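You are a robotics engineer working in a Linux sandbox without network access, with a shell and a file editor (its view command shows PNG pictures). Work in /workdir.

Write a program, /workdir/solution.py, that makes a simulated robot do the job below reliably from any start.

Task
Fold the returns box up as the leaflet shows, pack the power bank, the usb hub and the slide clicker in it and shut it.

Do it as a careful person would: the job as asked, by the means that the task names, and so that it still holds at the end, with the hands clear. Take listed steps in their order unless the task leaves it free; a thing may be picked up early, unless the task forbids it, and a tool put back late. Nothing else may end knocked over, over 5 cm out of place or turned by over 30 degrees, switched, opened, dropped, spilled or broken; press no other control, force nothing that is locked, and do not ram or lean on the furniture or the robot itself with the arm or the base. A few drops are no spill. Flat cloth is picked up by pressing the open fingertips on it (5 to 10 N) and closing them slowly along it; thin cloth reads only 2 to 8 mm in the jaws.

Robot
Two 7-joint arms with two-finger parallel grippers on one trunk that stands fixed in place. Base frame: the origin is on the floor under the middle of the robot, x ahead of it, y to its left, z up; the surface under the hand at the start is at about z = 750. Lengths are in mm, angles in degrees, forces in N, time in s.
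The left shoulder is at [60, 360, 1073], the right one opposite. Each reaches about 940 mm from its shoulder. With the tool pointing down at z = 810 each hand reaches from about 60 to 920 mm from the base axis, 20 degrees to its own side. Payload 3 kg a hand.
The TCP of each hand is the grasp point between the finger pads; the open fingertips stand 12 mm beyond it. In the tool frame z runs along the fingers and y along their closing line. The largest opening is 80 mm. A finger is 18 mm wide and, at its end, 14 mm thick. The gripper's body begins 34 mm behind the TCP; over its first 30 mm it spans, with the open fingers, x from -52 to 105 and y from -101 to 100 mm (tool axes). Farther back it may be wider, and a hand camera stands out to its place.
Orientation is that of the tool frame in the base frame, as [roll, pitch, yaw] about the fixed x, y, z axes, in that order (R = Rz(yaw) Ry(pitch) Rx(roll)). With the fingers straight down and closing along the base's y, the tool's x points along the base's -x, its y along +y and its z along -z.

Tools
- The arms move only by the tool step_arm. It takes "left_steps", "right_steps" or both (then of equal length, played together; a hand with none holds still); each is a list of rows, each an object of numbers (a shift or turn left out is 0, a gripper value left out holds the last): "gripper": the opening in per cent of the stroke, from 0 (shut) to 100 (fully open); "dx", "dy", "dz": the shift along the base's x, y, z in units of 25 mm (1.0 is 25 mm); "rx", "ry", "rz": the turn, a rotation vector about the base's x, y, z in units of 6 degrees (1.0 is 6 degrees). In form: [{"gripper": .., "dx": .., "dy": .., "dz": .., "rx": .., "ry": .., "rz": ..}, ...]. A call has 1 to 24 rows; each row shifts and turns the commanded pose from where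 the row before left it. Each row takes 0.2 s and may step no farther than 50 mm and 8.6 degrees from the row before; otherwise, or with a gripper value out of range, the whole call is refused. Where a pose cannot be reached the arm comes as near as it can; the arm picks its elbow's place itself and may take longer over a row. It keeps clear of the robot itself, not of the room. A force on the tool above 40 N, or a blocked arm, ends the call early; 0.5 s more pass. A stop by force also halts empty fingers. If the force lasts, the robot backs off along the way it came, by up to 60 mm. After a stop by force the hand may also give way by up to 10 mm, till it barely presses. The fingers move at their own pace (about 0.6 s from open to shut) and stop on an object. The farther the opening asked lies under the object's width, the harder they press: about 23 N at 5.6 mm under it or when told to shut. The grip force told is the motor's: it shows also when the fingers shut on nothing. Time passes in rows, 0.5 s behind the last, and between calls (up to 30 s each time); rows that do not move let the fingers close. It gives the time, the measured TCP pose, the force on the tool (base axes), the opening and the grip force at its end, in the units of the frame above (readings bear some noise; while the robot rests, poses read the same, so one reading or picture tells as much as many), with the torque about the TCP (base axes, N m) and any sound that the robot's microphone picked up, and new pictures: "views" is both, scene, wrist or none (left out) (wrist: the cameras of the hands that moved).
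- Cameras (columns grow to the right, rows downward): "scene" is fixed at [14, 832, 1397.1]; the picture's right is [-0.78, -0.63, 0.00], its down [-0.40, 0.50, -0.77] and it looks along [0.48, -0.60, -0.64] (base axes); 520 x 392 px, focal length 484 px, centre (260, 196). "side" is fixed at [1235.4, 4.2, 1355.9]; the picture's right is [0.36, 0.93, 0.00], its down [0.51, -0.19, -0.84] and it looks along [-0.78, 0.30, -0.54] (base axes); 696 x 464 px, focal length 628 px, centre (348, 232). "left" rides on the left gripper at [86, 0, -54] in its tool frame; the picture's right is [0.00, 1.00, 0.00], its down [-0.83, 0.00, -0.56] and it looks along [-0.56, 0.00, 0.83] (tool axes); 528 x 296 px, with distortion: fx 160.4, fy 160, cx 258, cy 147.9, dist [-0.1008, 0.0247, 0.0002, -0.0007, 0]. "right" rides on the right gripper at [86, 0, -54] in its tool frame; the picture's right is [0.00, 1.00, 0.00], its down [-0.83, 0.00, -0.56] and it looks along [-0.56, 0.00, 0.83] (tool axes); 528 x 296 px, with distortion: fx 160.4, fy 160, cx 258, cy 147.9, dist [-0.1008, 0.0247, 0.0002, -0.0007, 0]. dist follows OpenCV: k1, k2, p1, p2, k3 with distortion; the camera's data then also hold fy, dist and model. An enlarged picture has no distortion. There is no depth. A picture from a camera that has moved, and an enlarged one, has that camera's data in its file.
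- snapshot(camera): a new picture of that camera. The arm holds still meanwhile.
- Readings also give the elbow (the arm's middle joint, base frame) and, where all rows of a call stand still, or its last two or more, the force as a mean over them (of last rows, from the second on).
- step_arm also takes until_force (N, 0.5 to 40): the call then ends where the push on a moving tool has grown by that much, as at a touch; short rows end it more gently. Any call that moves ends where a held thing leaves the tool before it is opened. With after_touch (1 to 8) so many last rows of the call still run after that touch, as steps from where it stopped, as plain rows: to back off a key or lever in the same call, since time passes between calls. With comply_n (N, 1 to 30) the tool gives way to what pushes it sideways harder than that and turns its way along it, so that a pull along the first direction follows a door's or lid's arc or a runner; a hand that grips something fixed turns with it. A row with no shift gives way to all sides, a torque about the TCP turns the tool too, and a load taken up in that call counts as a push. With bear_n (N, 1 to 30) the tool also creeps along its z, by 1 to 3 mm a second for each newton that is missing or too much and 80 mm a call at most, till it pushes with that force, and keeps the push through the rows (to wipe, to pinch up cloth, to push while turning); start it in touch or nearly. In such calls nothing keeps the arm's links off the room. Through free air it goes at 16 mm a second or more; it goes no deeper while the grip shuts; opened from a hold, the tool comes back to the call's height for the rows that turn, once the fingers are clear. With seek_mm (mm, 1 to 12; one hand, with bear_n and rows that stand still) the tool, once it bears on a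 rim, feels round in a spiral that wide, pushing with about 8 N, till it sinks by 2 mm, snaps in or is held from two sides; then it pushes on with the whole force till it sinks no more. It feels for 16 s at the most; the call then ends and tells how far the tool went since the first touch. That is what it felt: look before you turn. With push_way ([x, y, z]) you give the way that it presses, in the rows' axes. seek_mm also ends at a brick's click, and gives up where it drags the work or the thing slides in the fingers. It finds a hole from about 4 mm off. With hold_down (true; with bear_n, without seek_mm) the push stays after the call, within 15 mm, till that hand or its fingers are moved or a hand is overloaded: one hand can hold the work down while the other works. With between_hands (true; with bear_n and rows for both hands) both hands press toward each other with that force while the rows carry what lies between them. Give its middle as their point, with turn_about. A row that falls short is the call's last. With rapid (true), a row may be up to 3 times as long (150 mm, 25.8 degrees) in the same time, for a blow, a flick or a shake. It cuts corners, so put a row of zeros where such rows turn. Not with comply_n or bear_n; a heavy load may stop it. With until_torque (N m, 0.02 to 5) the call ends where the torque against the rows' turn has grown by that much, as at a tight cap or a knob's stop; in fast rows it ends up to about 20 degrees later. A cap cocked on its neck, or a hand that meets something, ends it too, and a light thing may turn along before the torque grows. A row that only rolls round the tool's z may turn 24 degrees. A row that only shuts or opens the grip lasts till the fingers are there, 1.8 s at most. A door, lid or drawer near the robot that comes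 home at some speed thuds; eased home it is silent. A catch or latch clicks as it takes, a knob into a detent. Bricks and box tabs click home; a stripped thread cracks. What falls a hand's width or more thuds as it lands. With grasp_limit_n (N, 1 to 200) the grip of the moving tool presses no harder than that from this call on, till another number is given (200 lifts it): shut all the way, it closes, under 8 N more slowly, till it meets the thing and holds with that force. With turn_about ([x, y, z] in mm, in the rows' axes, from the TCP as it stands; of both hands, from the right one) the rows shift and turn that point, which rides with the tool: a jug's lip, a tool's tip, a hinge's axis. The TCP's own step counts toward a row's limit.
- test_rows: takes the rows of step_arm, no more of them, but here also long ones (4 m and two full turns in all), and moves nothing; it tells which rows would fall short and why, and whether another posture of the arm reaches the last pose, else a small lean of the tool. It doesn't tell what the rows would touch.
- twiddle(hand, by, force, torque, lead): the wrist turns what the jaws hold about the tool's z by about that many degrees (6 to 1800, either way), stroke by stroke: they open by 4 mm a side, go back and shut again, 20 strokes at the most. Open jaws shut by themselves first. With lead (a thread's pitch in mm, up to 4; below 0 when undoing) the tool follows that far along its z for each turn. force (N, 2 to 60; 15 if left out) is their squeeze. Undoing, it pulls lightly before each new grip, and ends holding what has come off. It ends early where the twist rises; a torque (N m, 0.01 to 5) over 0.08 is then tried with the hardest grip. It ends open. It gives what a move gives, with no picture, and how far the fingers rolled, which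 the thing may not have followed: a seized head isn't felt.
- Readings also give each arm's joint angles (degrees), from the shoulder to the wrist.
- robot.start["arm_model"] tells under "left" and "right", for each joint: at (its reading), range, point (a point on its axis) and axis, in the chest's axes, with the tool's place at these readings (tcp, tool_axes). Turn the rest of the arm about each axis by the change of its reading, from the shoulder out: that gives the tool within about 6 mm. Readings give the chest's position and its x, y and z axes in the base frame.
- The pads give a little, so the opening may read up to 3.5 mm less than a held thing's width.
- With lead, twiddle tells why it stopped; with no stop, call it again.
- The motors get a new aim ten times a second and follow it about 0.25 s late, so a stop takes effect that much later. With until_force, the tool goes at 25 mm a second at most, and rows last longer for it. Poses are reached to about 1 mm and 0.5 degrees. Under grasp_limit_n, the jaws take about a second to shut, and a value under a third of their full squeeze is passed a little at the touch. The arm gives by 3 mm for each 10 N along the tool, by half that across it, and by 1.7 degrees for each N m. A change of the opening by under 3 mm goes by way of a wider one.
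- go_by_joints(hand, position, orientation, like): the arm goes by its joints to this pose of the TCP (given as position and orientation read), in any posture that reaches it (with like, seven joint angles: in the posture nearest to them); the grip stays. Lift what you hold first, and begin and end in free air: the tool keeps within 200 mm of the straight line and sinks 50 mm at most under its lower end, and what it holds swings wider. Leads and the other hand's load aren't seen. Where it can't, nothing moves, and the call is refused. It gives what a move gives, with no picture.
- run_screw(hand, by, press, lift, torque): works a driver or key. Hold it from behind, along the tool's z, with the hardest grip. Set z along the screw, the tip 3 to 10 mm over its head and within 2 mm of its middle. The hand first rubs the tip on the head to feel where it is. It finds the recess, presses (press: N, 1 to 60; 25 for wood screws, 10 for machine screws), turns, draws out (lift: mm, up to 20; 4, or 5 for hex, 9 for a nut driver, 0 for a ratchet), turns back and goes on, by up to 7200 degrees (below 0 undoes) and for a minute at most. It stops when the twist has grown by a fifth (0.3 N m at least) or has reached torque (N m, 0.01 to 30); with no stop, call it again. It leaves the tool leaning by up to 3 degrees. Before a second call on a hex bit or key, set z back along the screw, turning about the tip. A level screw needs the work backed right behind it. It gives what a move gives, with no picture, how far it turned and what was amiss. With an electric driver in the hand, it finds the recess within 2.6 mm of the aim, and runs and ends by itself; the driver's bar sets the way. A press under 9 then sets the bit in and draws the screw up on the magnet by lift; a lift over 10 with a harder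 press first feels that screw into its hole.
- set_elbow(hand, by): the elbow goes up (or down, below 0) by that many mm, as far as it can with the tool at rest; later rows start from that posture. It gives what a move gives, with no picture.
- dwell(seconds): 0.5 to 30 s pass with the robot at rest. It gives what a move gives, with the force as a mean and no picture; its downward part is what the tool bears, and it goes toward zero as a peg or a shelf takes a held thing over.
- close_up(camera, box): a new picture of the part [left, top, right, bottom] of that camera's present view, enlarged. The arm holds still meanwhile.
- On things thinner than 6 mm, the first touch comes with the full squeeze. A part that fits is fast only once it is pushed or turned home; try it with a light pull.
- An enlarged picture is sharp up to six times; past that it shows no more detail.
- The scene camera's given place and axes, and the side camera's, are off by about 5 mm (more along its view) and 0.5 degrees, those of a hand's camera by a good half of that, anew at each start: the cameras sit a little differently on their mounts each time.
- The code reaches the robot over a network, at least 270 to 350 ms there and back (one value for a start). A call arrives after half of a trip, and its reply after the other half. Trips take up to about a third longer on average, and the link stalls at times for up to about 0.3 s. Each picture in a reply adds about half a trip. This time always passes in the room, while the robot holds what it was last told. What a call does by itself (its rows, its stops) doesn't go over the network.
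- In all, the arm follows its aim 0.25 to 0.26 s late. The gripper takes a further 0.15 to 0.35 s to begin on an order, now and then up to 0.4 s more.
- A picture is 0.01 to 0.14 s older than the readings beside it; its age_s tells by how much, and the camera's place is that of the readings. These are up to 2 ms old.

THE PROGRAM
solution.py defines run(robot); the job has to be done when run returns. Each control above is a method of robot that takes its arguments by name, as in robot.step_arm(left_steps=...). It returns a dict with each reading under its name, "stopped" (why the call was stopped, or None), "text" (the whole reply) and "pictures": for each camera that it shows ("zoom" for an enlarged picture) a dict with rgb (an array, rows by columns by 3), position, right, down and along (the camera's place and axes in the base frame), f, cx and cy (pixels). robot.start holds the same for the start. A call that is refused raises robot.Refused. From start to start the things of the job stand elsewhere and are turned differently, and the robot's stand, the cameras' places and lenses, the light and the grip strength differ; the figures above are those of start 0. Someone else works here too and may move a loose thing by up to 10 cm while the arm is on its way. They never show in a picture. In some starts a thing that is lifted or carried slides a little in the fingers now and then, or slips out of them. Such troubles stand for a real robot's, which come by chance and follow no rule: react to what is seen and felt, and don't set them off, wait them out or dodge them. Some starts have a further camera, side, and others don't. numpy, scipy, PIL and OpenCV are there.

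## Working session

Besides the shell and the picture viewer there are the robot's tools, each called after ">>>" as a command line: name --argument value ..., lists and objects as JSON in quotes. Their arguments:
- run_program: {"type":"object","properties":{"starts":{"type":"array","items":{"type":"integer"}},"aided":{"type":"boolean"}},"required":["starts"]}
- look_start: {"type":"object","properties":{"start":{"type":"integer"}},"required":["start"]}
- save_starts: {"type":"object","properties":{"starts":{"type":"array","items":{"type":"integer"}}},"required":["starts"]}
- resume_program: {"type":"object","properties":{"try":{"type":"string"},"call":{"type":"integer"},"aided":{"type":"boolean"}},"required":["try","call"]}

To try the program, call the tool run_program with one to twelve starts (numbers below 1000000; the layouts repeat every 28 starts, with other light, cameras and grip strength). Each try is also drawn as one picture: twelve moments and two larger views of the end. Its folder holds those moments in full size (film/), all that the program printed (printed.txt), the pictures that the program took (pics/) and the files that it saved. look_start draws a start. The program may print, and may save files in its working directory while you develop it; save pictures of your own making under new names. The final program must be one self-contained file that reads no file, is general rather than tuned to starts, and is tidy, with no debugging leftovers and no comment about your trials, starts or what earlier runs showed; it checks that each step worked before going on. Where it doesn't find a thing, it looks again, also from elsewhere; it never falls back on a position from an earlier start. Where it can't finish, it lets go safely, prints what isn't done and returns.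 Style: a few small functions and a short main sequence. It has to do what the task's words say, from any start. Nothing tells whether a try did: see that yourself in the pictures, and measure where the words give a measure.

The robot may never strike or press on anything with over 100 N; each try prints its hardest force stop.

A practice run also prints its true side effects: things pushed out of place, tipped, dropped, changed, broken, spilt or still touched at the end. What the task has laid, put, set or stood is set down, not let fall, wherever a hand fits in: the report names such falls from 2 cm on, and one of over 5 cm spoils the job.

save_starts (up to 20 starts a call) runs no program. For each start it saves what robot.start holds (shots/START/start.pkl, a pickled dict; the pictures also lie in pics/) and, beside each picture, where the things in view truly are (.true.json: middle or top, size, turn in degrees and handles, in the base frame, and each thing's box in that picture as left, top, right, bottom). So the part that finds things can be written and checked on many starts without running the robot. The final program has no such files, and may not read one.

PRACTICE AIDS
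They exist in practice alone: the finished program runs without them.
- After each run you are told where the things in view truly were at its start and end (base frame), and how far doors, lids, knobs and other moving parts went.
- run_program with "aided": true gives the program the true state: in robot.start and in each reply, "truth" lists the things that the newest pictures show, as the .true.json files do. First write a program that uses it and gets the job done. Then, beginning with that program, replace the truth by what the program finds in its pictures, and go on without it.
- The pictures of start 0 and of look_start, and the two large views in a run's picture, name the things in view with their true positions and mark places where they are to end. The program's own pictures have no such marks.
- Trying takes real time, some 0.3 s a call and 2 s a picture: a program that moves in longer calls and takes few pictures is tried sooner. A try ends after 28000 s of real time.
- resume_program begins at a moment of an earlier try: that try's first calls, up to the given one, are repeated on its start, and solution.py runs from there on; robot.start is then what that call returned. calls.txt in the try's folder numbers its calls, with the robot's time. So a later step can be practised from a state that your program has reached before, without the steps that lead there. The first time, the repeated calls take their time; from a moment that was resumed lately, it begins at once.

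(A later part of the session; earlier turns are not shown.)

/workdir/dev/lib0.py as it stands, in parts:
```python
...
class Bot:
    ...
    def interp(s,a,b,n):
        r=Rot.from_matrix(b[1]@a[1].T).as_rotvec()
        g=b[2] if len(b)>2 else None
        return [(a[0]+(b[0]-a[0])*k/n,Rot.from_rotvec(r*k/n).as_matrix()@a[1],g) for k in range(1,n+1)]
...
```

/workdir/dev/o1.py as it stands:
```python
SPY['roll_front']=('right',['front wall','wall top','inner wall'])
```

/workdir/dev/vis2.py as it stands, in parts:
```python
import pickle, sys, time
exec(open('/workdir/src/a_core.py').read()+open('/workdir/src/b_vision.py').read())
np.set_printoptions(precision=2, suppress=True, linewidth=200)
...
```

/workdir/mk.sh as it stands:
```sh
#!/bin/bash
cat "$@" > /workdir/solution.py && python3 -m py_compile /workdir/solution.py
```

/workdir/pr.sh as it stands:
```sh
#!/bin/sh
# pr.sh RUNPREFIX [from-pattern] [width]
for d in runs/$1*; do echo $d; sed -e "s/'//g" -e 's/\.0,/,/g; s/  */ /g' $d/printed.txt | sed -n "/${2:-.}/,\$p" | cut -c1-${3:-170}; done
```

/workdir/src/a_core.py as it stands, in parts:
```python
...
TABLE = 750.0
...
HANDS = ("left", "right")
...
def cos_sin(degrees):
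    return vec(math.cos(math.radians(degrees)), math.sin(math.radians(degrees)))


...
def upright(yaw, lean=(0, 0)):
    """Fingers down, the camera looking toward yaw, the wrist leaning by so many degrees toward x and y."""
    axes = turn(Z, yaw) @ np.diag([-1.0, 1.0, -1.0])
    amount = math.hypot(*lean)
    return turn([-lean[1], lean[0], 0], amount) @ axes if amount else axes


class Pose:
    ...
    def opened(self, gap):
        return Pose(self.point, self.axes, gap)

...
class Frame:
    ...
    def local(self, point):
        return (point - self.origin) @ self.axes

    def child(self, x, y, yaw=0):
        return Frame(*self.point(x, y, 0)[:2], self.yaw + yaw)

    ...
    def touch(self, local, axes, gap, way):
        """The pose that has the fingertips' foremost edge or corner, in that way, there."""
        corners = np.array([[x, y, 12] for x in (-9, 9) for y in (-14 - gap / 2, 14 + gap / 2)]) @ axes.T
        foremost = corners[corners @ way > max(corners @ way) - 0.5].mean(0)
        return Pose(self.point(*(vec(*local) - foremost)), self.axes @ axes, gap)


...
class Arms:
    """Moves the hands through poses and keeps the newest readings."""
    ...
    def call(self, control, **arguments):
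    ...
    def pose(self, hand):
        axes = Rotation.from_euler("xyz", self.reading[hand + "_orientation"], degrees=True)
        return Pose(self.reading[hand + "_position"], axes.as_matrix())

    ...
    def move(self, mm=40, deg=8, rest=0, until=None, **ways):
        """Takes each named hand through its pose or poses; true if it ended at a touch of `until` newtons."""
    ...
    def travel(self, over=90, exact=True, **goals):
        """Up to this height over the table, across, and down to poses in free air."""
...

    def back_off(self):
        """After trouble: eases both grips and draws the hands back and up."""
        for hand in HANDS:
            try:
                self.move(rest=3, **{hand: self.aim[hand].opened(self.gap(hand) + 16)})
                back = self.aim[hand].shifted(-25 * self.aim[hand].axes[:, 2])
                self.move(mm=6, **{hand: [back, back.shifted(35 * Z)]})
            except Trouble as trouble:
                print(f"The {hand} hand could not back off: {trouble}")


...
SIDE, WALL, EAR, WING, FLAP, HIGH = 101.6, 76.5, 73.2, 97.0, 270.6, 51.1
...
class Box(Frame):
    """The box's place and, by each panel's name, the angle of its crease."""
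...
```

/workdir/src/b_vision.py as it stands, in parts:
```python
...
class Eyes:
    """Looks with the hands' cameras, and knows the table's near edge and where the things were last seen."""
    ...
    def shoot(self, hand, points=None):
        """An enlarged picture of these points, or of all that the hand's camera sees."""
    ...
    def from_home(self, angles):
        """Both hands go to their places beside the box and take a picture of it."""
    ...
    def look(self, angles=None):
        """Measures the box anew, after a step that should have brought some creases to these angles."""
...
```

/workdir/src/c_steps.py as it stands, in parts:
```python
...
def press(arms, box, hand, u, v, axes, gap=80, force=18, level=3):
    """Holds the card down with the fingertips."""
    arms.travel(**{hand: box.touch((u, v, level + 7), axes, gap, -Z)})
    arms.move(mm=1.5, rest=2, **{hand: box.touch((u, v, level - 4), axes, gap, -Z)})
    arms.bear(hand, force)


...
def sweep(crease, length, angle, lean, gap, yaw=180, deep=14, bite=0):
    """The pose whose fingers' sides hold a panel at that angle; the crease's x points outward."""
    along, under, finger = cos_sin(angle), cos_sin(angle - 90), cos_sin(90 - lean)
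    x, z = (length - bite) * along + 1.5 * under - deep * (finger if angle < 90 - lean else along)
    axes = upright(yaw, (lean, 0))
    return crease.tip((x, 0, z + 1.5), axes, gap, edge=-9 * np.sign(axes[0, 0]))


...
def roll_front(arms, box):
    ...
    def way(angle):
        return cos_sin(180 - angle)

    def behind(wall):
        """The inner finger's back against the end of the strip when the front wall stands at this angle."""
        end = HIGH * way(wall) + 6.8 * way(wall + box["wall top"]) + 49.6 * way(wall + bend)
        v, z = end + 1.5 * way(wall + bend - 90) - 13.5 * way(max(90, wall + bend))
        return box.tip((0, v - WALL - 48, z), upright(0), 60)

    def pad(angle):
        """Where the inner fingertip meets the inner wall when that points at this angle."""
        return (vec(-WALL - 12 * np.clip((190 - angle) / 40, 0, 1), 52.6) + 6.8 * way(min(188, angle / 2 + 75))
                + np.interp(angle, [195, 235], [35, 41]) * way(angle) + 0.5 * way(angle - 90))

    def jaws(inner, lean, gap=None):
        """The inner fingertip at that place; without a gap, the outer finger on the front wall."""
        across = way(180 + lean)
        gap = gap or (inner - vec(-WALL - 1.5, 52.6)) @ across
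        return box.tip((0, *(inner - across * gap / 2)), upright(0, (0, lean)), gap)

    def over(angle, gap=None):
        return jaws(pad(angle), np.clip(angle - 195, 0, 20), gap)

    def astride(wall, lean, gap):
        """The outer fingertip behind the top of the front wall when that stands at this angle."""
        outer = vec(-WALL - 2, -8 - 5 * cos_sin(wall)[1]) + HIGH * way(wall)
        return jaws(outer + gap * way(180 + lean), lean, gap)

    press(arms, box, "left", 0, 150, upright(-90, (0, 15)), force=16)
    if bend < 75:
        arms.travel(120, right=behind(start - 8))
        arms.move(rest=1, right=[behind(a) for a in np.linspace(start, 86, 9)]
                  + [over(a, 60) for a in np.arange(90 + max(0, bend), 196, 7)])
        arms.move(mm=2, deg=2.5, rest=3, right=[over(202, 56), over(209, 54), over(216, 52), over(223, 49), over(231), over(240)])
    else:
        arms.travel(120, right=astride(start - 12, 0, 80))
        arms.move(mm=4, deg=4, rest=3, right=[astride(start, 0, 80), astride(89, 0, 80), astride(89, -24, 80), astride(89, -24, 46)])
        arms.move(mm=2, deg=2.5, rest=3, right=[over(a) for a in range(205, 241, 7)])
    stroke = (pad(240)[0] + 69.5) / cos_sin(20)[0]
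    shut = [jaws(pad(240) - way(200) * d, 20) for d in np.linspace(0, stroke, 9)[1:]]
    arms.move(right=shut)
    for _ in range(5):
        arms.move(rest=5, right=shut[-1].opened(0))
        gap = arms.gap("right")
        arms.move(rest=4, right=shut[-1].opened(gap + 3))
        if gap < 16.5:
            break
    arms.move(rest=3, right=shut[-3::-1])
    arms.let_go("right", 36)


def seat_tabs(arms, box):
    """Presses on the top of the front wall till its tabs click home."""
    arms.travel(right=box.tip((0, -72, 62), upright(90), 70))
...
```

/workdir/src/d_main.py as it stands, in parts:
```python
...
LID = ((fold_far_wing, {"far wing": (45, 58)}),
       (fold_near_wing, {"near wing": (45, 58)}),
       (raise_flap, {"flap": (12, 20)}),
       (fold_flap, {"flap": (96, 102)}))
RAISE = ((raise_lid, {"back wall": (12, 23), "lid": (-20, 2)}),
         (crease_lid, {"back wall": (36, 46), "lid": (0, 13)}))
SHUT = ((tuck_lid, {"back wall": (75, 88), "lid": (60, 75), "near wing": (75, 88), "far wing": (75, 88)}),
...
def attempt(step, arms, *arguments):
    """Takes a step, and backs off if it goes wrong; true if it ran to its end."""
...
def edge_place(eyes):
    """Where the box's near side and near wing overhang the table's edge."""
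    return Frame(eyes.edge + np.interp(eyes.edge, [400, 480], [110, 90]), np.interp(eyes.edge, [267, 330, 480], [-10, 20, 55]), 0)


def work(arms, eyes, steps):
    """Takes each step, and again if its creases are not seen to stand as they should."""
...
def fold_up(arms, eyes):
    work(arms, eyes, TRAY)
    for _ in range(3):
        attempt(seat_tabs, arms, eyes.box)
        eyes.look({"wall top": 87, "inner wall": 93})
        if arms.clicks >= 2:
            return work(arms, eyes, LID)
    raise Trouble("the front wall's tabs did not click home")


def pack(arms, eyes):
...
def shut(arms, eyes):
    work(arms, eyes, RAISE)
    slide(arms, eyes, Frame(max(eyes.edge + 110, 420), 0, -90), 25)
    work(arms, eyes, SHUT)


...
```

```bash
cd /workdir; cat src/b_vision.py
```

```text
# ---------------------------------------------------------------- seeing

CAMERA = vec(86, 0, -54)
CAMERA_AXES = np.array([[0, 1, 0], [-0.83, 0, -0.56], [-0.56, 0, 0.83]]).T
CELL = 4
GRID = np.stack([*np.meshgrid(np.arange(160, 1080, CELL), np.arange(-520, 760, CELL), indexing="ij"),
                 np.full((920 // CELL, 1280 // CELL), TABLE)], -1)


def looking(camera, target):
    """The hand's pose that has its camera at that place and the target in view beside the fingers."""
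    way = np.subtract(target, camera)
    yaw, slant = heading(way), heading((-way[2], math.hypot(*way[:2]))) - 20
    axes = upright(yaw, -slant * cos_sin(yaw))
    return Pose(camera - axes @ CAMERA, axes, 80)


class Camera:
    """What is learnt of a hand's camera: the errors of its mount and lens, and the table's colour as it shows it."""

    def __init__(self):
        self.error, self.white = np.zeros(7), None


class View:
    """An undistorted picture from a hand's camera."""

    def __init__(self, camera, picture):
        self.camera, self.place = camera, vec(*picture["position"])
        self.axes = np.array([picture[name] for name in ("right", "down", "along")]).T
        self.focal, self.centre = picture["f"], vec(picture["cx"], picture["cy"]) - 0.5
        self.rgb = cv2.GaussianBlur(picture["rgb"].astype(np.float32), (0, 0), 0.5) + 3
        down, right = (np.indices(self.rgb.shape[:2]) - self.centre[::-1, None, None]) / self.focal
        self.clear = ((down < 0.25) | (abs(right) < 0.32) & (down < 0.7)).astype(np.float32)
        if camera.white is None:
            colours = self.on_table(self.rgb)[(self.on_table(self.clear) > 0.9) & (abs(GRID[..., 0] - 620) < 140)]
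            camera.white = np.median(colours[colours[:, 2] > np.percentile(colours[:, 2], 60)], 0)
        self.rgb *= camera.white[1] / camera.white
        table = (abs(self.tints()).max(-1) < 0.05) & (self.rgb[..., 1] > 0.6 * camera.white[1])
        if table.mean() > 0.1:
            self.rgb *= np.median(self.rgb[table][:, 1:2] / self.rgb[table], 0)
        floor = (self.rgb[..., 1] < 0.4 * camera.white[1]) & (self.rgb[..., 0] < 1.12 * self.rgb[..., 1])
        floor = cv2.dilate(cv2.erode(cv2.medianBlur(floor.astype(np.uint8), 3), np.ones((3, 3))), np.ones((11, 11)))
        self.weight = self.clear * (1 - 0.75 * floor).astype(np.float32)

    def project(self, points):
        shift, spin, zoom = np.split(self.camera.error, [3, 6])
        local = ((points - self.place) @ self.axes - shift) @ Rotation.from_rotvec(spin, degrees=True).as_matrix()
        return self.focal * (1 + zoom) * local[..., :2] / np.maximum(local[..., 2:], 5) + self.centre

    def on_table(self, image, height=0):
        """The image as seen from straight above, on the grid."""
        return cv2.remap(image, self.project(GRID + height * Z).astype(np.float32), None, cv2.INTER_LINEAR)

    def tints(self):
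        return np.log(self.rgb[..., :2] / self.rgb[..., 1:])

    def card(self):
        """How much each pixel looks like card, from 0 to 1."""
        red, green, blue = cv2.split(self.rgb)
        share = (red - green) / (0.125 * red + 2)
        olive = np.maximum(0, (green - blue) / (0.2 * green + 2) - 1.3 * share - 0.3)
        return np.clip(np.minimum(1.1 * share - 0.1 - olive, 8 - 2.5 * share), 0, 1)

    def like(self, item):
        """How much each pixel has the item's colour, from 0 to 1."""
        tint = self.tints() / (item.tint @ item.tint)
        along, across = tint @ item.tint, abs(tint @ (item.tint[::-1] * (1, -1)))
        share = np.minimum(1.5 * along - 0.25, 4.5 - 1.5 * along) - np.maximum(0, 1.5 * across - 0.4 - along / 3)
        share = np.clip(share, 0, 1) * (self.rgb.max(-1) > 0.2 * self.camera.white[1])
        return cv2.GaussianBlur(share.astype(np.float32), (0, 0), 0.8)

    def outline(self, solids, fine):
        return shadow(np.split(self.project(np.vstack(solids)), np.cumsum([len(s) for s in solids[:-1]])), self.clear.shape, fine)


def shadow(shapes, size, fine=1):
    """How much of each pixel the shapes' hulls cover, drawn so many times finer."""
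    canvas = np.zeros((size[0] * fine, size[1] * fine), np.uint8)
    for shape in shapes:
        corners = np.clip(((shape + 0.5) * fine - 0.5) * 16, -1e6, 1e6).round().astype(np.int32)
        cv2.fillConvexPoly(canvas, cv2.convexHull(corners), 255, shift=4)
    return cv2.resize(canvas, size[::-1], interpolation=cv2.INTER_AREA).astype(np.float32) / 255


def search(views, masks, solids, yaws, height=0, where=True):
    """The place on the table where the masks look most like these solids from above, and how well."""
    weights = [view.on_table(view.clear, height) / np.sum((GRID - view.place) ** 2, -1) ** 2 for view in views]
    seen = sum(view.on_table(mask, height) * weight for view, mask, weight in zip(views, masks, weights))
    seen = (seen / (sum(weights) + 1e-20)).astype(np.float32)
    half = int(np.abs(np.vstack(solids)[:, :2]).max() * 1.2 / CELL) + 6
    best = (-1, None)
    for yaw in yaws:
        inside = shadow([(solid @ turn(Z, yaw).T)[:, 1::-1] / CELL + half for solid in solids], (2 * half + 1,) * 2, 2)
        ring = cv2.dilate(inside, np.ones((7, 7))) - inside
        score = cv2.filter2D(seen, -1, inside / inside.sum() - ring / ring.sum(), borderType=cv2.BORDER_CONSTANT) * where
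        cell = np.unravel_index(score.argmax(), score.shape)
        if score[cell] > best[0]:
            best = (score[cell], Frame(*GRID[cell][:2], yaw))
    return best


def table_edge(views):
    """The x at which the dark floor gives way to the table."""
    light = sum(view.on_table(view.clear * (view.rgb[..., 1] > 0.5 * view.camera.white[1])) for view in views)
    light = (light / (sum(view.on_table(view.clear) for view in views) + 0.01))[:100, abs(GRID[0, :, 1]) < 360].mean(1)
    return GRID[3 + np.argmax(light[6:] + light[4:-2] - light[2:-4] - light[:-6]), 0, 0]


class Fit:
    """Compares the masks with the outline of a model, whose solids depend on some values."""

    def __init__(self, views, masks, model):
        self.views, self.masks, self.model = views, masks, model

    def misfit(self, values, scale):
        solids, parts = self.model(values), []
        for view, mask in zip(self.views, self.masks):
            part = (view.outline(solids, 3 if scale == 1 else 1) - mask) * view.weight
            part = cv2.resize(part, None, fx=1 / scale, fy=1 / scale, interpolation=cv2.INTER_AREA)
            parts.append(cv2.GaussianBlur(part, (0, 0), 1).ravel() * (0.4 * scale))
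        return np.concatenate(parts)

    def cost(self, values):
        return np.sum(self.misfit(values, 2) ** 2)

    def refine(self, values, spreads, steps, scales):
        """Gauss-Newton from coarse to fine; each value is held near its start by its spread."""
        start, values, free = values, values.copy(), np.flatnonzero(spreads)
        weights = np.diag(1 / spreads[free] ** 2)
        for scale in scales:
            nudges = np.diag(steps * math.sqrt(scale))[free]
            slopes = np.array([(self.misfit(values + nudge, scale) - self.misfit(values - nudge, scale)) / (2 * nudge.sum())
                               for nudge in nudges])
            for _ in range(4):
                pull = slopes @ self.misfit(values, scale) + weights @ (values - start)[free]
                values[free] -= np.linalg.solve(slopes @ slopes.T + weights, pull)
        return values

    def match(self, values):
        """From 0 to 1: how much more the masks are set just inside the outline than just outside it."""
        shares = np.zeros((2, 2))
        for view, mask in zip(self.views, self.masks):
            inside = view.outline(self.model(values), 1)
            band = np.ones((2 * int(math.sqrt(inside.sum()) / 25) + 5,) * 2)
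            rims = inside - cv2.erode(inside, band), cv2.dilate(inside, band) - inside
            shares += [((rim * view.clear * mask).sum(), (rim * view.clear).sum()) for rim in rims]
        within, without = shares[:, 0] / (shares[:, 1] + 50)
        return within - without


def fit_box(views, box, angles):
    """The box near this one that the views show, and how well; some creases may have moved, to about these angles."""
    def model(values):
        return box.changed(dict(zip(angles, values[3:])), Frame(*values[:3]))

    fit = Fit(views, [view.card() for view in views], lambda values: model(values).solids())
    values, count = np.r_[box.origin[:2], box.yaw, list(angles.values())], len(angles)
    undone = np.r_[0, 0, 0, [box[name] - angle for name, angle in angles.items()]]
    steps = np.r_[0.7, 0.7, 0.25, [1.5] * count]
    values = fit.refine(values, np.r_[60, 60, 20, [0] * count], steps, (24, 16, 8, 4))
    values = min((values + share * undone for share in np.arange(0, 1.1, 0.125)), key=fit.cost)
    for crease in np.eye(3 + count)[3:]:
        values = values + crease * min(range(-90, 100, 10), key=lambda by: fit.cost(values + by * crease) + abs(by) / 3)
    values = fit.refine(values, np.r_[60, 60, 20, [8] * count], steps, (4, 2, 1, 1))
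    return model(values), fit.match(values)


def fit_item(views, item, place, floor=0):
    fit = Fit(views, [view.like(item) for view in views], lambda values: [item_solid(item, Frame(*values), floor)])
    values = fit.refine(np.r_[place.origin[:2], place.yaw], vec(30, 30, 30), vec(0.5, 0.5, 1), (8, 4, 2, 1))
    return Frame(*values), fit.match(values)


def calibrate(views, box, cameras):
    """Finds the two cameras' errors from views of the flat blank."""
    def model(values):
        for camera, error in zip(cameras, values[3:].reshape(2, 7)):
            camera.error = error
        return Box(*values[:3]).solids()

    spreads = np.r_[20, 20, 10, [3, 3, 4, 0.4, 0.4, 0.4, 0.01] * 2]
    steps = np.r_[0.7, 0.7, 0.25, [0.7, 0.7, 1.5, 0.1, 0.1, 0.2, 0.002] * 2]
    fit = Fit(views, [view.card() for view in views], model)
    model(fit.refine(np.r_[box.origin[:2], box.yaw, np.zeros(14)], spreads, steps, (6, 2, 1)))


class Eyes:
    """Looks with the hands' cameras, and knows the table's near edge and where the things were last seen."""

    def __init__(self, arms):
        self.arms, self.cameras = arms, {hand: Camera() for hand in HANDS}
        self.edge, self.box, self.places = None, Box(0, 0, 0), {}

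    def shoot(self, hand, points=None):
        """An enlarged picture of these points, or of all that the hand's camera sees."""
        frame = vec(10, 0, 518, 285)
        if points is not None:
            pose = self.arms.pose(hand)
            local = ((points - pose.point) @ pose.axes - CAMERA) @ CAMERA_AXES
            pixels = 160 * local[:, :2] / local[:, 2:] + (258, 148)
            frame = np.clip(np.r_[pixels.min(0) - 12, pixels.max(0) + 12], (0, 0, 60, 40), (468, 256, 528, 296))
        reply = self.arms.call("close_up", camera=hand, box=frame.round().astype(int).tolist())
        return View(self.cameras[hand], reply["pictures"]["zoom"])

    def surveys(self):
        """Wide views of the table, and again from elsewhere for as long as they are asked for."""
        for x in (530, 620, 450):
            self.arms.travel(self.box.height() + 40, exact=False, left=looking(vec(x, 540, 1170), vec(x, 300, TABLE)),
                             right=looking(vec(x, -430, 1110), vec(x, -230, TABLE)))
            views = [self.shoot(hand) for hand in HANDS]
            self.arms.travel(exact=False, right=looking(vec(x, -200, 1110), vec(x, 0, TABLE)))
            yield views + [self.shoot("right")]

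    def spot(self, views, item):
        """Notes where the views show the item; true if they do."""
        on_table = (GRID[..., 0] > self.edge - 20) & (GRID[..., 1] < 400)
        score, place = search(views, [view.like(item) for view in views], [item_solid(item, Frame(0, 0, 0))],
                              range(-30, 150, 10), 15, on_table)
        if score > 0.45:
            self.places[item.name] = place
        return score > 0.45

    def spot_box(self, views, angles, yaw):
        """Notes where the views show the box, turned by about that much; true if they do."""
        shape = self.box.changed(angles, Frame(0, 0, 0))
        place = search(views, [view.card() for view in views], shape.solids(), yaw + np.arange(-88, 89, 8), shape.height() / 3)[1]
        box, match = fit_box(views, self.box.changed(place=place), angles)
        if match > 0.5:
            self.box = self.box.changed(place=box)
        return match > 0.5

    def find_all(self):
        for views in self.surveys():
            self.edge = table_edge(views)
            if all([self.spot_box(views, {}, 0)] + [self.spot(views, item) for item in ITEMS]):
                return
        raise Trouble("the blank or an item is not to be seen")

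    def find(self, item):
        if not any(self.spot(views, item) for views in self.surveys()):
            raise Trouble(f"the {item.name} is not to be seen")

    def from_home(self, angles):
        """Both hands go to their places beside the box and take a picture of it."""
        corners = np.vstack(self.box.solids() + self.box.changed(angles).solids())
        middle = (corners.min(0) + corners.max(0)) / 2
        cameras = {"left": vec(440, 520, 1170), "right": vec(440, -340, 1170)}
        poses = {hand: looking(camera, middle + (camera - middle) * (0.12, 0.12, 0)) for hand, camera in cameras.items()}
        self.arms.travel(max(90, corners[:, 2].max() - TABLE + 40), exact=False, **poses)
        return [self.shoot(hand, corners) for hand in HANDS]

    def look(self, angles=None):
        """Measures the box anew, after a step that should have brought some creases to these angles."""
        angles = angles or {}
        for _ in range(3):
            box, match = fit_box(self.from_home(angles), self.box, angles)
            if match > 0.6:
                far, self.box = np.linalg.norm(box.origin - self.box.origin) > 25, box
                if not far:
                    return
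            elif not any(self.spot_box(views, angles, self.box.yaw) for views in self.surveys()):
                break
        raise Trouble("the box is not to be seen as it should be")

    def calibrate(self):
        views = []
        for hand in HANDS:
            for u in (-120, 120):
                self.arms.travel(exact=False, **{hand: looking(self.box.point(u, 60, 370), self.box.point(-u / 20, 60, 0))})
                views.append(self.shoot(hand, np.vstack(self.box.solids())))
            home = self.from_home({})
        calibrate(views + home, self.box, self.cameras.values())
        self.look()

    def packed(self):
        """The items that a look from above shows lying in the tray."""
        self.arms.travel(exact=False, right=looking(self.box.point(0, -70, 330), self.box.point(0, 0, 0)))
        views = [self.shoot("right", self.box.solids()[0])]
        return [item for item in ITEMS if self.spot(views, item) and self.box.holds(item_solid(item, self.places[item.name]))]
```

```bash
cd /workdir; cat dev/t2.py dev/fk.py dev/o2.py dev/air2.py; cat dev/lay.py; ls runs | tail -20; nproc
```

```text
np.set_printoptions(precision=0, suppress=True, linewidth=200)
def run(robot):
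    global TABLE
    arms=Arms(robot); eyes=Eyes(arms); TABLE=775.; Eyes.shoot=lambda *a:None
    def J(): return [np.array(arms.reading[h+'_joint angles'])[[1,2,4]] for h in HANDS]
    H={'none':None,'old':((56,262),upright(-90,(0,22)),24),'yaw0':((56,240),upright(0,(20,10)),24),'lean':((60,262),upright(-90,(12,22)),0)}
    for x,y in((386,-2),(392,30),(429,18),(445,35)):
        eyes.box=box=Box(x,y,2)
        for name,h in H.items():
            for lean in (25,):
                eyes.from_home({})
                try:
                    if h: arms.travel(exact=False,left=box.touch((*h[0],3),h[1],h[2],-Z))
                    at=lambda a,b=0:sweep(box.child(-WING,203,180),44,a,lean,20,180,14,b)
                    arms.travel(62,exact=False,right=at(0,-10)); arms.move(right=[at(a) for a in(30,60,106)])
                    print(x,y,name,lean,'ok',*J())
                except Trouble as e:
                    print(x,y,name,lean,str(e)[-75:],box.local(arms.pose('right').point),*J())
                    try: arms.move(left=arms.aim['left'].shifted(vec(20,40,50)),right=arms.aim['right'].shifted(vec(20,-60,50)))
                    except Trouble: pass
import pickle, numpy as np
from scipy.spatial.transform import Rotation as R
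np.set_printoptions(precision=0, suppress=True, linewidth=200)
M=pickle.load(open('/workdir/shots/17/start.pkl','rb'))['arm_model']
def fk(h,q):
    m=M[h]; P=np.array(m['point']+[m['tcp']]); A=np.array(m['axis']); T=np.array(m['tool_axes'])
    for k in range(7):
        r=R.from_rotvec(A[k]*np.radians(q[k]-m['at'][k])).as_matrix()
        P[k+1:]=(P[k+1:]-P[k])@r.T+P[k]; A[k+1:]=A[k+1:]@r.T; T=T@r.T
    return P+(0,0,1073),T
if __name__=='__main__':
    for h,q in(('left',[-3,15,13,148,56,22,-132]),('right',[36,33,41,116,-65,50,116])):
        P,T=fk(h,q); print(h,P[[1,2,3,4,6,7]],T.round(2)*100)
CASES={519:267,490:310,516:370,513:430,581:480,567:290}; DY=8; DYAW=2

# ---- dev: all steps in the air, for a made-up table edge
np.set_printoptions(precision=0, suppress=True, linewidth=200)
def run(robot):
    global TABLE, pinch
    arms=Arms(robot); eyes=Eyes(arms); TABLE=790.
    edge=CASES[round(robot.start['left_position'][0])]
    Arms.bear=lambda *a:None; Arms.wait=lambda *a:None; Eyes.shoot=lambda *a:None
    def pinch(arms,hand,pose,gap=50): arms.travel(80,**{hand:pose.opened(gap)})
    _m=Arms.move
    def mv(self,mm=40,deg=8,rest=0,until=None,**w): return _m(self,max(mm,25),8,0,None,**w)
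    Arms.move=mv
    def J(): return [np.array(arms.reading[h+'_joint angles']) for h in HANDS]+[np.array(arms.reading[h+'_elbow']) for h in HANDS]
    def go(step,*a):
        try: step(arms,eyes.box,*a); print(step.__name__,[round(arms.reading[h+'_joint angles'][k]) for h in HANDS for k in(1,2,4)],end='; ')
        except Trouble as e:
            print('\nFAIL',step.__name__,str(e)[:6],str(e)[-70:],eyes.box.local(arms.pose('left').point),eyes.box.local(arms.pose('right').point),*J()); 
            try: arms.move(left=arms.aim['left'].shifted(vec(20,40,50)),right=arms.aim['right'].shifted(vec(20,-40,50)))
            except Trouble: pass
    eyes.edge=edge; g=edge_place(eyes); eyes.box=Box(g.origin[0]+9,g.origin[1]+DY,DYAW); print('edge',edge,eyes.box.origin)
    for hand in HANDS:
        eyes.from_home({})
        for u in (-120,120): arms.travel(exact=False,**{hand:looking(eyes.box.point(u,60,330),eyes.box.point(-u/20,60,0))})
    for step,cr in TRAY+LID+RAISE+((slide_tray,{}),)+SHUT:
        eyes.from_home({})
        if step is slide_tray:
            end=Frame(max(edge+110,420),0,-90); go(step,end); eyes.box=eyes.box.changed(place=end)
        else: go(step)
        eyes.box=eyes.box.changed({k:u for k,(l,u) in cr.items()})
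import json,glob,numpy as np
EDGE=[307,377,320,277,420,317,427,480,440,267,330,367,370,420,370,313,403,427,327,310,383,420,327,427,320,433,413,437]
def truth(s):
    T={}
    for f in glob.glob(f'/workdir/shots/{s}/pics/*.true.json'):
        for t in json.load(open(f))['things']: T[t['name']]=t
    return T
if __name__=='__main__':
  for s in range(28):
    t=truth(s).get('leaflet'); print(s,EDGE[s],t and [t[k] for k in('centre','size','yaw','tilt','foot_top_z')])
048_start11
049_start11
050_start11
051_start11
052_start11
053_start11
054_start11
055_start7
055_start9
056_start7
057_start0
057_start17
057_start7
057_start9
058_start17
058_start27
058_start6
058_start7
058_start8
059_start7
2
```

```bash
cd /workdir; cat runs/059_start7/printed.txt | cut -c1-250; ./pr.sh 058 . 700; cat runs/058_start7/calls.txt | head -5
```

```text
386 -2 none 25 ok [-30. -24.  13.] [-49. 129.  29.]
386 -2 old 25 ok [ 14. -11.  73.] [ 40. -42.   3.]
386 -2 yaw0 25 row 17: the arm would meet the other arm; short by 11.0 mm and 2.0 degrees) [-155.  195.   79.] [17. 14. 19.] [ 30. -44.  -7.]
386 -2 lean 25 ok [14. -6. 50.] [ 42. -43.   8.]
392 30 none 25 row 17: the arm would meet the other arm; short by 15.0 mm and 3.0 degrees) [-155.  190.   79.] [-30. -23.  11.] [ 40. -50.  12.]
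392 30 old 25  12: the arm would meet the robot's body; short by 23.0 mm and 4.0 degrees) [-92.  39. 183.] [ 14. -14.  71.] [ 65. -96.  68.]
392 30 yaw0 25  14: the arm would meet the robot's body; short by 22.0 mm and 4.0 degrees) [-114.   95.  144.] [17.  9. 20.] [ 56. -84.  63.]
392 30 lean 25  14: the arm would meet the robot's body; short by 36.0 mm and 7.0 degrees) [-112.   84.  149.] [ 14. -14.  48.] [ 58. -86.  65.]
429 18 none 25  13: the arm would meet the robot's body; short by 35.0 mm and 6.0 degrees) [-107.   61.  169.] [-32. -28.  10.] [ 64. -92.  69.]
429 18 old 25  13: the arm would meet the robot's body; short by 25.0 mm and 4.0 degrees) [-114.   68.  162.] [ 18. -14.  67.] [ 62. -90.  69.]
429 18 yaw0 25  13: the arm would meet the robot's body; short by 35.0 mm and 6.0 degrees) [-110.   58.  169.] [21.  5. 20.] [ 63. -92.  69.]
429 18 lean 25  13: the arm would meet the robot's body; short by 36.0 mm and 6.0 degrees) [-110.   57.  170.] [ 17. -14.  47.] [ 64. -92.  69.]
445 35 none 25  13: the arm would meet the robot's body; short by 34.0 mm and 6.0 degrees) [-112.   58.  169.] [-32. -29.   8.] [ 65. -91.  70.]
445 35 old 25  13: the arm would meet the robot's body; short by 12.0 mm and 2.0 degrees) [-119.   76.  158.] [ 19. -18.  65.] [ 63. -88.  68.]
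445 35 yaw0 25  15: the arm would meet the robot's body; short by 37.0 mm and 6.0 degrees) [-136.  111.  131.] [22. -1. 21.] [ 58. -79.  63.]
445 35 lean 25  13: the arm would meet the robot's body; short by 23.0 mm and 4.0 degrees) [-116.   67.  163.] [ 20. -18.  47.] [ 64. -89.  69.]
runs/058_start17
edge 310 [429. 18. 790.]
raise_far_panels [19, 2, 3, -47, 128, 71]; fold_near_side [25, 22, 58, -38, 118, 58]; fold_far_side [38, 39, -25, 24, 32, -11]; fold_front_ears [13, 30, -30, 3, 25, -2]; fold_back_ears [0, 28, 0, 16, 23, 41]; raise_front [19, 30, 22, 6, 16, 46]; roll_front [15, 27, 47, 19, 37, -32]; fold_far_wing [23, 11, -4, 42, 21, -56]; 
FAIL fold_near_wing right 17: the arm would meet the other arm; short by 4.0 mm and 1.0 degrees) [ 55. 258. 12.] [-155. 198. 76.] [ -3. 15. 13. 148. 56. 22. -132.] [ 36. 33. 41. 116. -65. 50. 116.] [ 220. 351. 1356.] [ 209. -188. 1303.]
raise_flap [11, 24, -3, -33, -11, 25]; fold_flap [4, 56, 26, 40, 18, -13]; raise_lid [-18, 91, 23, 11, 6, 87]; crease_lid [-28, 12, 35, 6, 8, 82]; slide_tray [-26, -10, 26, 5, 6, -1]; tuck_lid [6, 29, 74, 6, -9, 76]; press_lid [-26, -9, 27, 7, 24, -5]; 
runs/058_start27
edge 370 [489. 37. 790.]
raise_far_panels [26, 9, -2, -46, 132, 65]; fold_near_side [30, 26, 39, -38, 125, 52]; fold_far_side [48, 46, -36, 31, 34, -20]; fold_front_ears [45, 66, -73, 14, 40, -17]; fold_back_ears [45, 82, -63, 25, 32, 6]; raise_front [44, 59, -36, 17, 38, 23]; roll_front [34, 51, -44, 30, 42, -40]; fold_far_wing [64, 69, -64, 50, 27, -58]; fold_near_wing [48, 59, -46, -61, 124, 43]; raise_flap [-43, 113, 62, -32, 10, 38]; fold_flap [12, 40, 10, 52, 32, -31]; raise_lid [-21, 113, 23, 25, 45, 66]; crease_lid [76, 106, -56, 22, 52, 60]; slide_tray [83, 123, -36, 12, 36, -13]; tuck_lid [56, 70, -22, 13, 26, 65]; press_lid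 [82, 122, -33, 20, 53, -26]; 
runs/058_start6
edge 430 [542. 51. 790.]
raise_far_panels [32, 11, -5, -57, 125, 76]; fold_near_side [35, 25, 29, -50, 120, 66]; fold_far_side [59, 53, -45, -42, 135, 70]; fold_front_ears [62, 71, -80, 25, 47, -29]; fold_back_ears [58, 82, -70, 35, 39, -21]; raise_front [58, 66, -50, 31, 49, -8]; roll_front [50, 60, -61, -54, 116, 36]; fold_far_wing [72, 72, -68, -73, 123, 52]; fold_near_wing [62, 65, -56, -72, 118, 56]; raise_flap [-54, 112, 67, -34, 19, 44]; fold_flap [20, 43, -9, 62, 39, -38]; raise_lid [-52, 101, 54, 42, 57, 18]; crease_lid [-11, 45, 37, -29, 133, 86]; slide_tray [-27, 18, 39, -35, 116, 46]; tuck_lid [41, 63, 18, -28, 131, 79]; press_lid [68, 122, -23, -22, 141, 22]; 
runs/058_start7
edge 267 [386. -2. 790.]
raise_far_panels [15, 12, 1, -78, 114, 94]; fold_near_side [26, 34, 61, -64, 108, 85]; fold_far_side [32, 34, -18, -34, 120, 88]; fold_front_ears [9, 28, -24, -3, 21, 2]; fold_back_ears [-3, 16, 2, 12, 16, 61]; raise_front [14, 18, 36, 0, 5, 52]; roll_front [12, 11, 66, 12, 42, -28]; fold_far_wing [18, -4, 8, 38, 23, -58]; fold_near_wing [12, -8, 71, -45, 130, 19]; raise_flap [7, 24, 3, -32, -9, 25]; fold_flap [6, 111, 19, 36, 20, -16]; raise_lid [-23, 80, 28, 6, 2, 93]; crease_lid [-36, 7, 33, 1, 3, 87]; slide_tray [-26, -18, 23, 5, 6, -1]; tuck_lid [6, 21, 74, 6, -8, 76]; press_lid [-26, -17, 24, 7, 25, -5]; 
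runs/058_start8
edge 480 [579. 63. 790.]
raise_far_panels [38, 18, -12, -52, 131, 64]; fold_near_side [40, 28, 17, -46, 126, 53]; fold_far_side [68, 60, -53, 44, 38, -30]; fold_front_ears [73, 74, -84, 33, 48, -35]; fold_back_ears [65, 83, -74, 42, 42, -29]; raise_front [66, 69, -55, 39, 51, -19]; roll_front [61, 65, -67, -61, 115, 39]; fold_far_wing [77, 74, -71, -78, 121, 54]; fold_near_wing [70, 68, -61, -75, 116, 56]; raise_flap [30, 25, -14, -35, 22, 48]; fold_flap [20, 23, 6, 69, 41, -39]; raise_lid [23, -24, 7, 48, 55, 4]; crease_lid [-2, -52, 26, 50, 62, -9]; slide_tray [-44, -49, 0, 37, 57, -42]; tuck_lid [26, -24, 70, 55, 64, -7]; press_lid [-47, -51, 0, -37, 126, 40]; 
1 4.0 s step_arm
2 8.0 s step_arm
3 13.6 s step_arm
4 14.9 s step_arm
5 18.7 s step_arm
```

```bash
cd /workdir; python3 - <<'EOF'
import re
p='src/c_steps.py'; s=open(p).read()
old=s[s.index('    press(arms, box, "left", 0, 150, upright(-90, (0, 15)), force=16)\n    if bend < 75:'):s.index('    arms.move(right=shut)\n')]
new='''    stroke = (pad(240)[0] + 69.5) / cos_sin(20)[0]
    shut = [jaws(pad(240) - way(200) * d, 20) for d in np.linspace(0, stroke, 9)[1:]]
    press(arms, box, "left", 0, 150, upright(-90, (0, 15)), force=16)
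    if bend < 75:
        arms.travel(120, right=behind(start - 8))
        arms.move(rest=1, right=[behind(a) for a in np.linspace(start, 86, 9)]
                  + [over(a, 60) for a in np.arange(90 + max(0, bend), 196, 7)])
        arms.move(mm=2, deg=2.5, rest=3, right=[over(202, 56), over(209, 54), over(216, 52), over(223, 49), over(231), over(240)])
    elif start + bend < 245:
        arms.travel(120, right=astride(start - 12, 0, 80))
        arms.move(mm=4, deg=4, rest=3, right=[astride(start, 0, 80), astride(89, 0, 80), astride(89, -24, 80), astride(89, -24, 46)])
        arms.move(mm=2, deg=2.5, rest=3, right=[over(a) for a in range(205, 241, 7)])
    else:
        arms.travel(right=shut[0].opened(shut[0].gap + 16))
'''
s=s.replace(old,new); open(p,'w').write(s)

p='src/d_main.py'; s=open(p).read()
s=s.replace("np.interp(eyes.edge, [267, 330, 480], [-10, 20, 55])","np.interp(eyes.edge, [267, 330, 400, 480], [-25, 0, 30, 55])")
s=s.replace('''       (fold_flap, {"flap": (96, 102)}))
RAISE = ((raise_lid, {"back wall": (12, 23), "lid": (-20, 2)}),
         (crease_lid, {"back wall": (36, 46), "lid": (0, 13)}))''','''       (fold_flap, {"flap": (96, 102)}),
       (raise_lid, {"back wall": (12, 23), "lid": (-20, 2)}),
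       (crease_lid, {"back wall": (36, 46), "lid": (0, 13)}))''')
s=s.replace('''    work(arms, eyes, RAISE)\n''','')
s=s.replace('''            return work(arms, eyes, LID)
''','''            return work(arms, eyes, LID)
        attempt(roll_front, arms, eyes.box)
        eyes.look()
''')
open(p,'w').write(s)

p='src/a_core.py'; s=open(p).read()
s=s.replace('''    def back_off(self):''','''    def raise_elbows(self):
        """Puts both elbows back on top, from where the arms reach best."""
        for hand in HANDS:
            self.call("set_elbow", hand=hand, by=200)

    def back_off(self):''')
open(p,'w').write(s)
p='src/b_vision.py'; s=open(p).read()
s=s.replace('''        return [self.shoot(hand, corners) for hand in HANDS]''','''        self.arms.raise_elbows()
        return [self.shoot(hand, corners) for hand in HANDS]''')
open(p,'w').write(s)
EOF
cat > dev/t3.py <<'EOF'
np.set_printoptions(precision=0, suppress=True, linewidth=200)
def run(robot):
    global TABLE
    arms=Arms(robot); eyes=Eyes(arms); TABLE=775.; Eyes.shoot=lambda *a:None
    def J(): return [np.array(arms.reading[h+'_joint angles']) for h in HANDS]+[np.array(arms.reading[h+'_elbow']) for h in HANDS]
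    def re(self):
        for hand in HANDS:
            t=self.reading['clock']; p=self.pose(hand).point; e=self.reading[hand+'_elbow']
            try:
                r=self.call("set_elbow", hand=hand, by=200); print('  elbow',hand,round(r['clock']-t,1),self.pose(hand).point-p,np.array(e),np.array(r[hand+'_elbow']),r['stopped'],r['text'].split('\n')[0][:80])
            except Trouble as e: print('refused',e)
    Arms.raise_elbows=re
    for x,y in((386,-17),(392,30),(409,-8),(429,0),(449,8)):
        eyes.box=box=Box(x,y,2)
        eyes.from_home({})
        try:
            arms.travel(exact=False,left=box.touch((56,262,3),upright(-90,(0,22)),24,-Z))
            at=lambda a,b=0:sweep(box.child(-WING,203,180),44,a,25,20,180,14,b)
            arms.travel(62,exact=False,right=at(0,-10)); arms.move(right=[at(a) for a in(30,60,106)])
            print(x,y,'ok',*J())
        except Trouble as e:
            print(x,y,str(e)[-75:],box.local(arms.pose('right').point),*J())
            arms.back_off()
EOF
./mk.sh src/*.py dev/t3.py && echo ok
```

```text
ok
```

>>> run_program --starts '[7]' --aided true

```text
start 7: the program ran to its end; ended at 95 s after 33 calls; force stops 0; side effects: none; picture: runs/060_start7/film.png
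truly, at the start (base frame, mm): returns box middle [705.0, 333.0, 751.0], turned -4.0 degrees; power bank middle [700.0, 49.0, 760.0], turned 137.0 degrees; returns box inside top [705.0, 335.0, 753.0], turned -4.0 degrees; usb hub middle [683.0, -108.0, 759.0], turned 33.0 degrees; slide clicker middle [798.0, -98.0, 760.0], turned 151.0 degrees; returns box left back ear middle [586.0, 444.0, 751.0], turned to 0.0 degrees (shut 90.0, open 0.0); returns box left side middle [578.0, 343.0, 751.0], turned to 0.0 degrees (shut 90.0, open 0.0); returns box left lid wing middle [604.0, 544.0, 751.0], turned to 0.0 degrees (shut 90.0, open 0.0); returns box back wall middle [713.0, 435.0, 751.0], turned to -0.0 degrees (shut 90.0, open 0.0); returns box left front ear middle [570.0, 241.0, 751.0], turned to -0.0 degrees (shut 90.0, open 0.0); returns box lid middle [720.0, 532.0, 751.0], turned to 0.0 degrees (shut 90.0, open 0.0); returns box front wall middle [697.0, 231.0, 751.0], turned to -0.0 degrees (shut 90.0, open 0.0); returns box lid flap middle [727.0, 624.0, 751.0], turned to 0.0 degrees (shut 90.0, open 0.0); returns box wall top middle [695.0, 202.0, 751.0], turned to -0.0 degrees (shut 90.0, open 0.0); returns box inner wall middle [692.0, 174.0, 751.0], turned to -0.0 degrees (shut 90.0, open 0.0); returns box right back ear middle [839.0, 425.0, 751.0], turned to 0.0 degrees (shut 90.0, open 0.0)
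truly, at the end (base frame, mm): returns box middle [705.0, 333.0, 751.0], turned -4.0 degrees; power bank middle [700.0, 49.0, 760.0], turned 137.0 degrees; returns box inside top [705.0, 335.0, 753.0], turned -4.0 degrees; usb hub middle [683.0, -108.0, 759.0], turned 33.0 degrees; slide clicker middle [798.0, -98.0, 760.0], turned 151.0 degrees; returns box left front ear middle [570.0, 241.0, 751.0], turned to -0.0 degrees (shut 90.0, open 0.0); returns box left side middle [578.0, 343.0, 751.0], turned to 0.0 degrees (shut 90.0, open 0.0); returns box left back ear middle [586.0, 444.0, 751.0], turned to 0.0 degrees (shut 90.0, open 0.0); returns box front wall middle [697.0, 231.0, 751.0], turned to -0.0 degrees (shut 90.0, open 0.0); returns box wall top middle [695.0, 202.0, 751.0], turned to -0.0 degrees (shut 90.0, open 0.0); returns box inner wall middle [692.0, 174.0, 751.0], turned to -0.0 degrees (shut 90.0, open 0.0); returns box back wall middle [713.0, 435.0, 751.0], turned to -0.0 degrees (shut 90.0, open 0.0); returns box left lid wing middle [604.0, 544.0, 751.0], turned to 0.0 degrees (shut 90.0, open 0.0); returns box right front ear middle [823.0, 221.0, 751.0], turned to -0.0 degrees (shut 90.0, open 0.0); returns box right side middle [831.0, 323.0, 751.0], turned to 0.0 degrees (shut 90.0, open 0.0); returns box lid middle [720.0, 532.0, 751.0], turned to 0.0 degrees (shut 90.0, open 0.0)
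truly, parts that move: returns box left back ear turns from 90 (shut) to 0 (open) degrees: 0 at the start, 0 to 0 on the way, 0 at the end; returns box left side turns from 90 (shut) to 0 (open) degrees: 0 at the start, 0 to 0 on the way, 0 at the end; returns box left lid wing turns from 90 (shut) to 0 (open) degrees: 0 at the start, 0 to 0 on the way, 0 at the end; returns box back wall turns from 90 (shut) to 0 (open) degrees: -0 at the start, -0 to -0 on the way, -0 at the end; returns box left front ear turns from 90 (shut) to 0 (open) degrees: -0 at the start, -0 to -0 on the way, -0 at the end; returns box lid turns from 90 (shut) to 0 (open) degrees: 0 at the start, 0 to 0 on the way, 0 at the end; returns box front wall turns from 90 (shut) to 0 (open) degrees: -0 at the start, -0 to -0 on the way, -0 at the end; returns box lid flap turns from 90 (shut) to 0 (open) degrees: 0 at the start, 0 to 0 on the way, 0 at the end
  elbow left 1.5 [ 0. -0.  0.] [ -26.  406. 1383.] [ -16.  369. 1392.] None clock: 5.6
  elbow right 1.1 [-0.  0.  0.] [ -37. -380. 1383.] [ -37. -380. 1383.] None clock: 6.7
386 -17 ok [   9.   14.    9.  152.   71.   19. -138.] [-52. -48. 128. 124.  31.  23.  57.] [ 212.  322. 1359.] [ -54. -107. 1246.]
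  elbow left 1.3 [0. 0. 0.] [ -20.  370. 1386.] [ -20.  370. 1386.] None clock: 22.5
  elbow right 1.1 [ 0.  0. -0.] [ -36. -374. 1383.] [ -36. -374. 1383.] None clock: 23.6
392 30 row 17: the arm would meet the other arm; short by 25.0 mm and 4.0 degrees) [-150.  182.   88.] [  10.   14.    0.  152.   67.   23. -142.] [-44. -45. 121. 122.  28.  31.  57.] [ 210.  334. 1363.] [ -71. -131. 1264.]
  elbow left 1.1 [-0.  0. -0.] [ -19.  373. 1387.] [ -19.  373. 1387.] None clock: 46.8
  elbow right 1.1 [0. 0. 0.] [ -39. -381. 1384.] [ -39. -381. 1384.] None clock: 47.9
409 -8 ok [   9.   15.    6.  149.   66.   21. -136.] [ 73.  32.  -4. 118. -47.  28. 109.] [ 220.  324. 1354.] [ 134. -138. 1299.]
  elbow left 1.2 [ 0.  0. -0.] [ -22.  376. 1387.] [ -22.  376. 1387.] None clock: 64.8
  elbow right 1.7 [0. 0. 0.] [  -0. -509. 1355.] [ -28. -413. 1384.] None clock: 66.5
429 0 ok [   8.   17.    4.  146.   61.   23. -134.] [ 66.  33.   2. 115. -50.  31. 109.] [ 230.  329. 1352.] [ 157. -142. 1294.]
  elbow left 1.1 [ 0. -0. -0.] [ -20.  380. 1392.] [ -20.  380. 1392.] None clock: 82.1
  elbow right 1.3 [-0.  0.  0.] [ -12. -470. 1371.] [ -18. -455. 1376.] None clock: 83.4
449 8 ok [   7.   19.    4.  143.   58.   24. -133.] [ 58.  35.   8. 112. -54.  33. 109.] [ 240.  336. 1347.] [ 180. -142. 1286.]
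```

```bash
cd /workdir; ./mk.sh src/*.py dev/w2.py dev/o1.py
```

```text
(no output)
```

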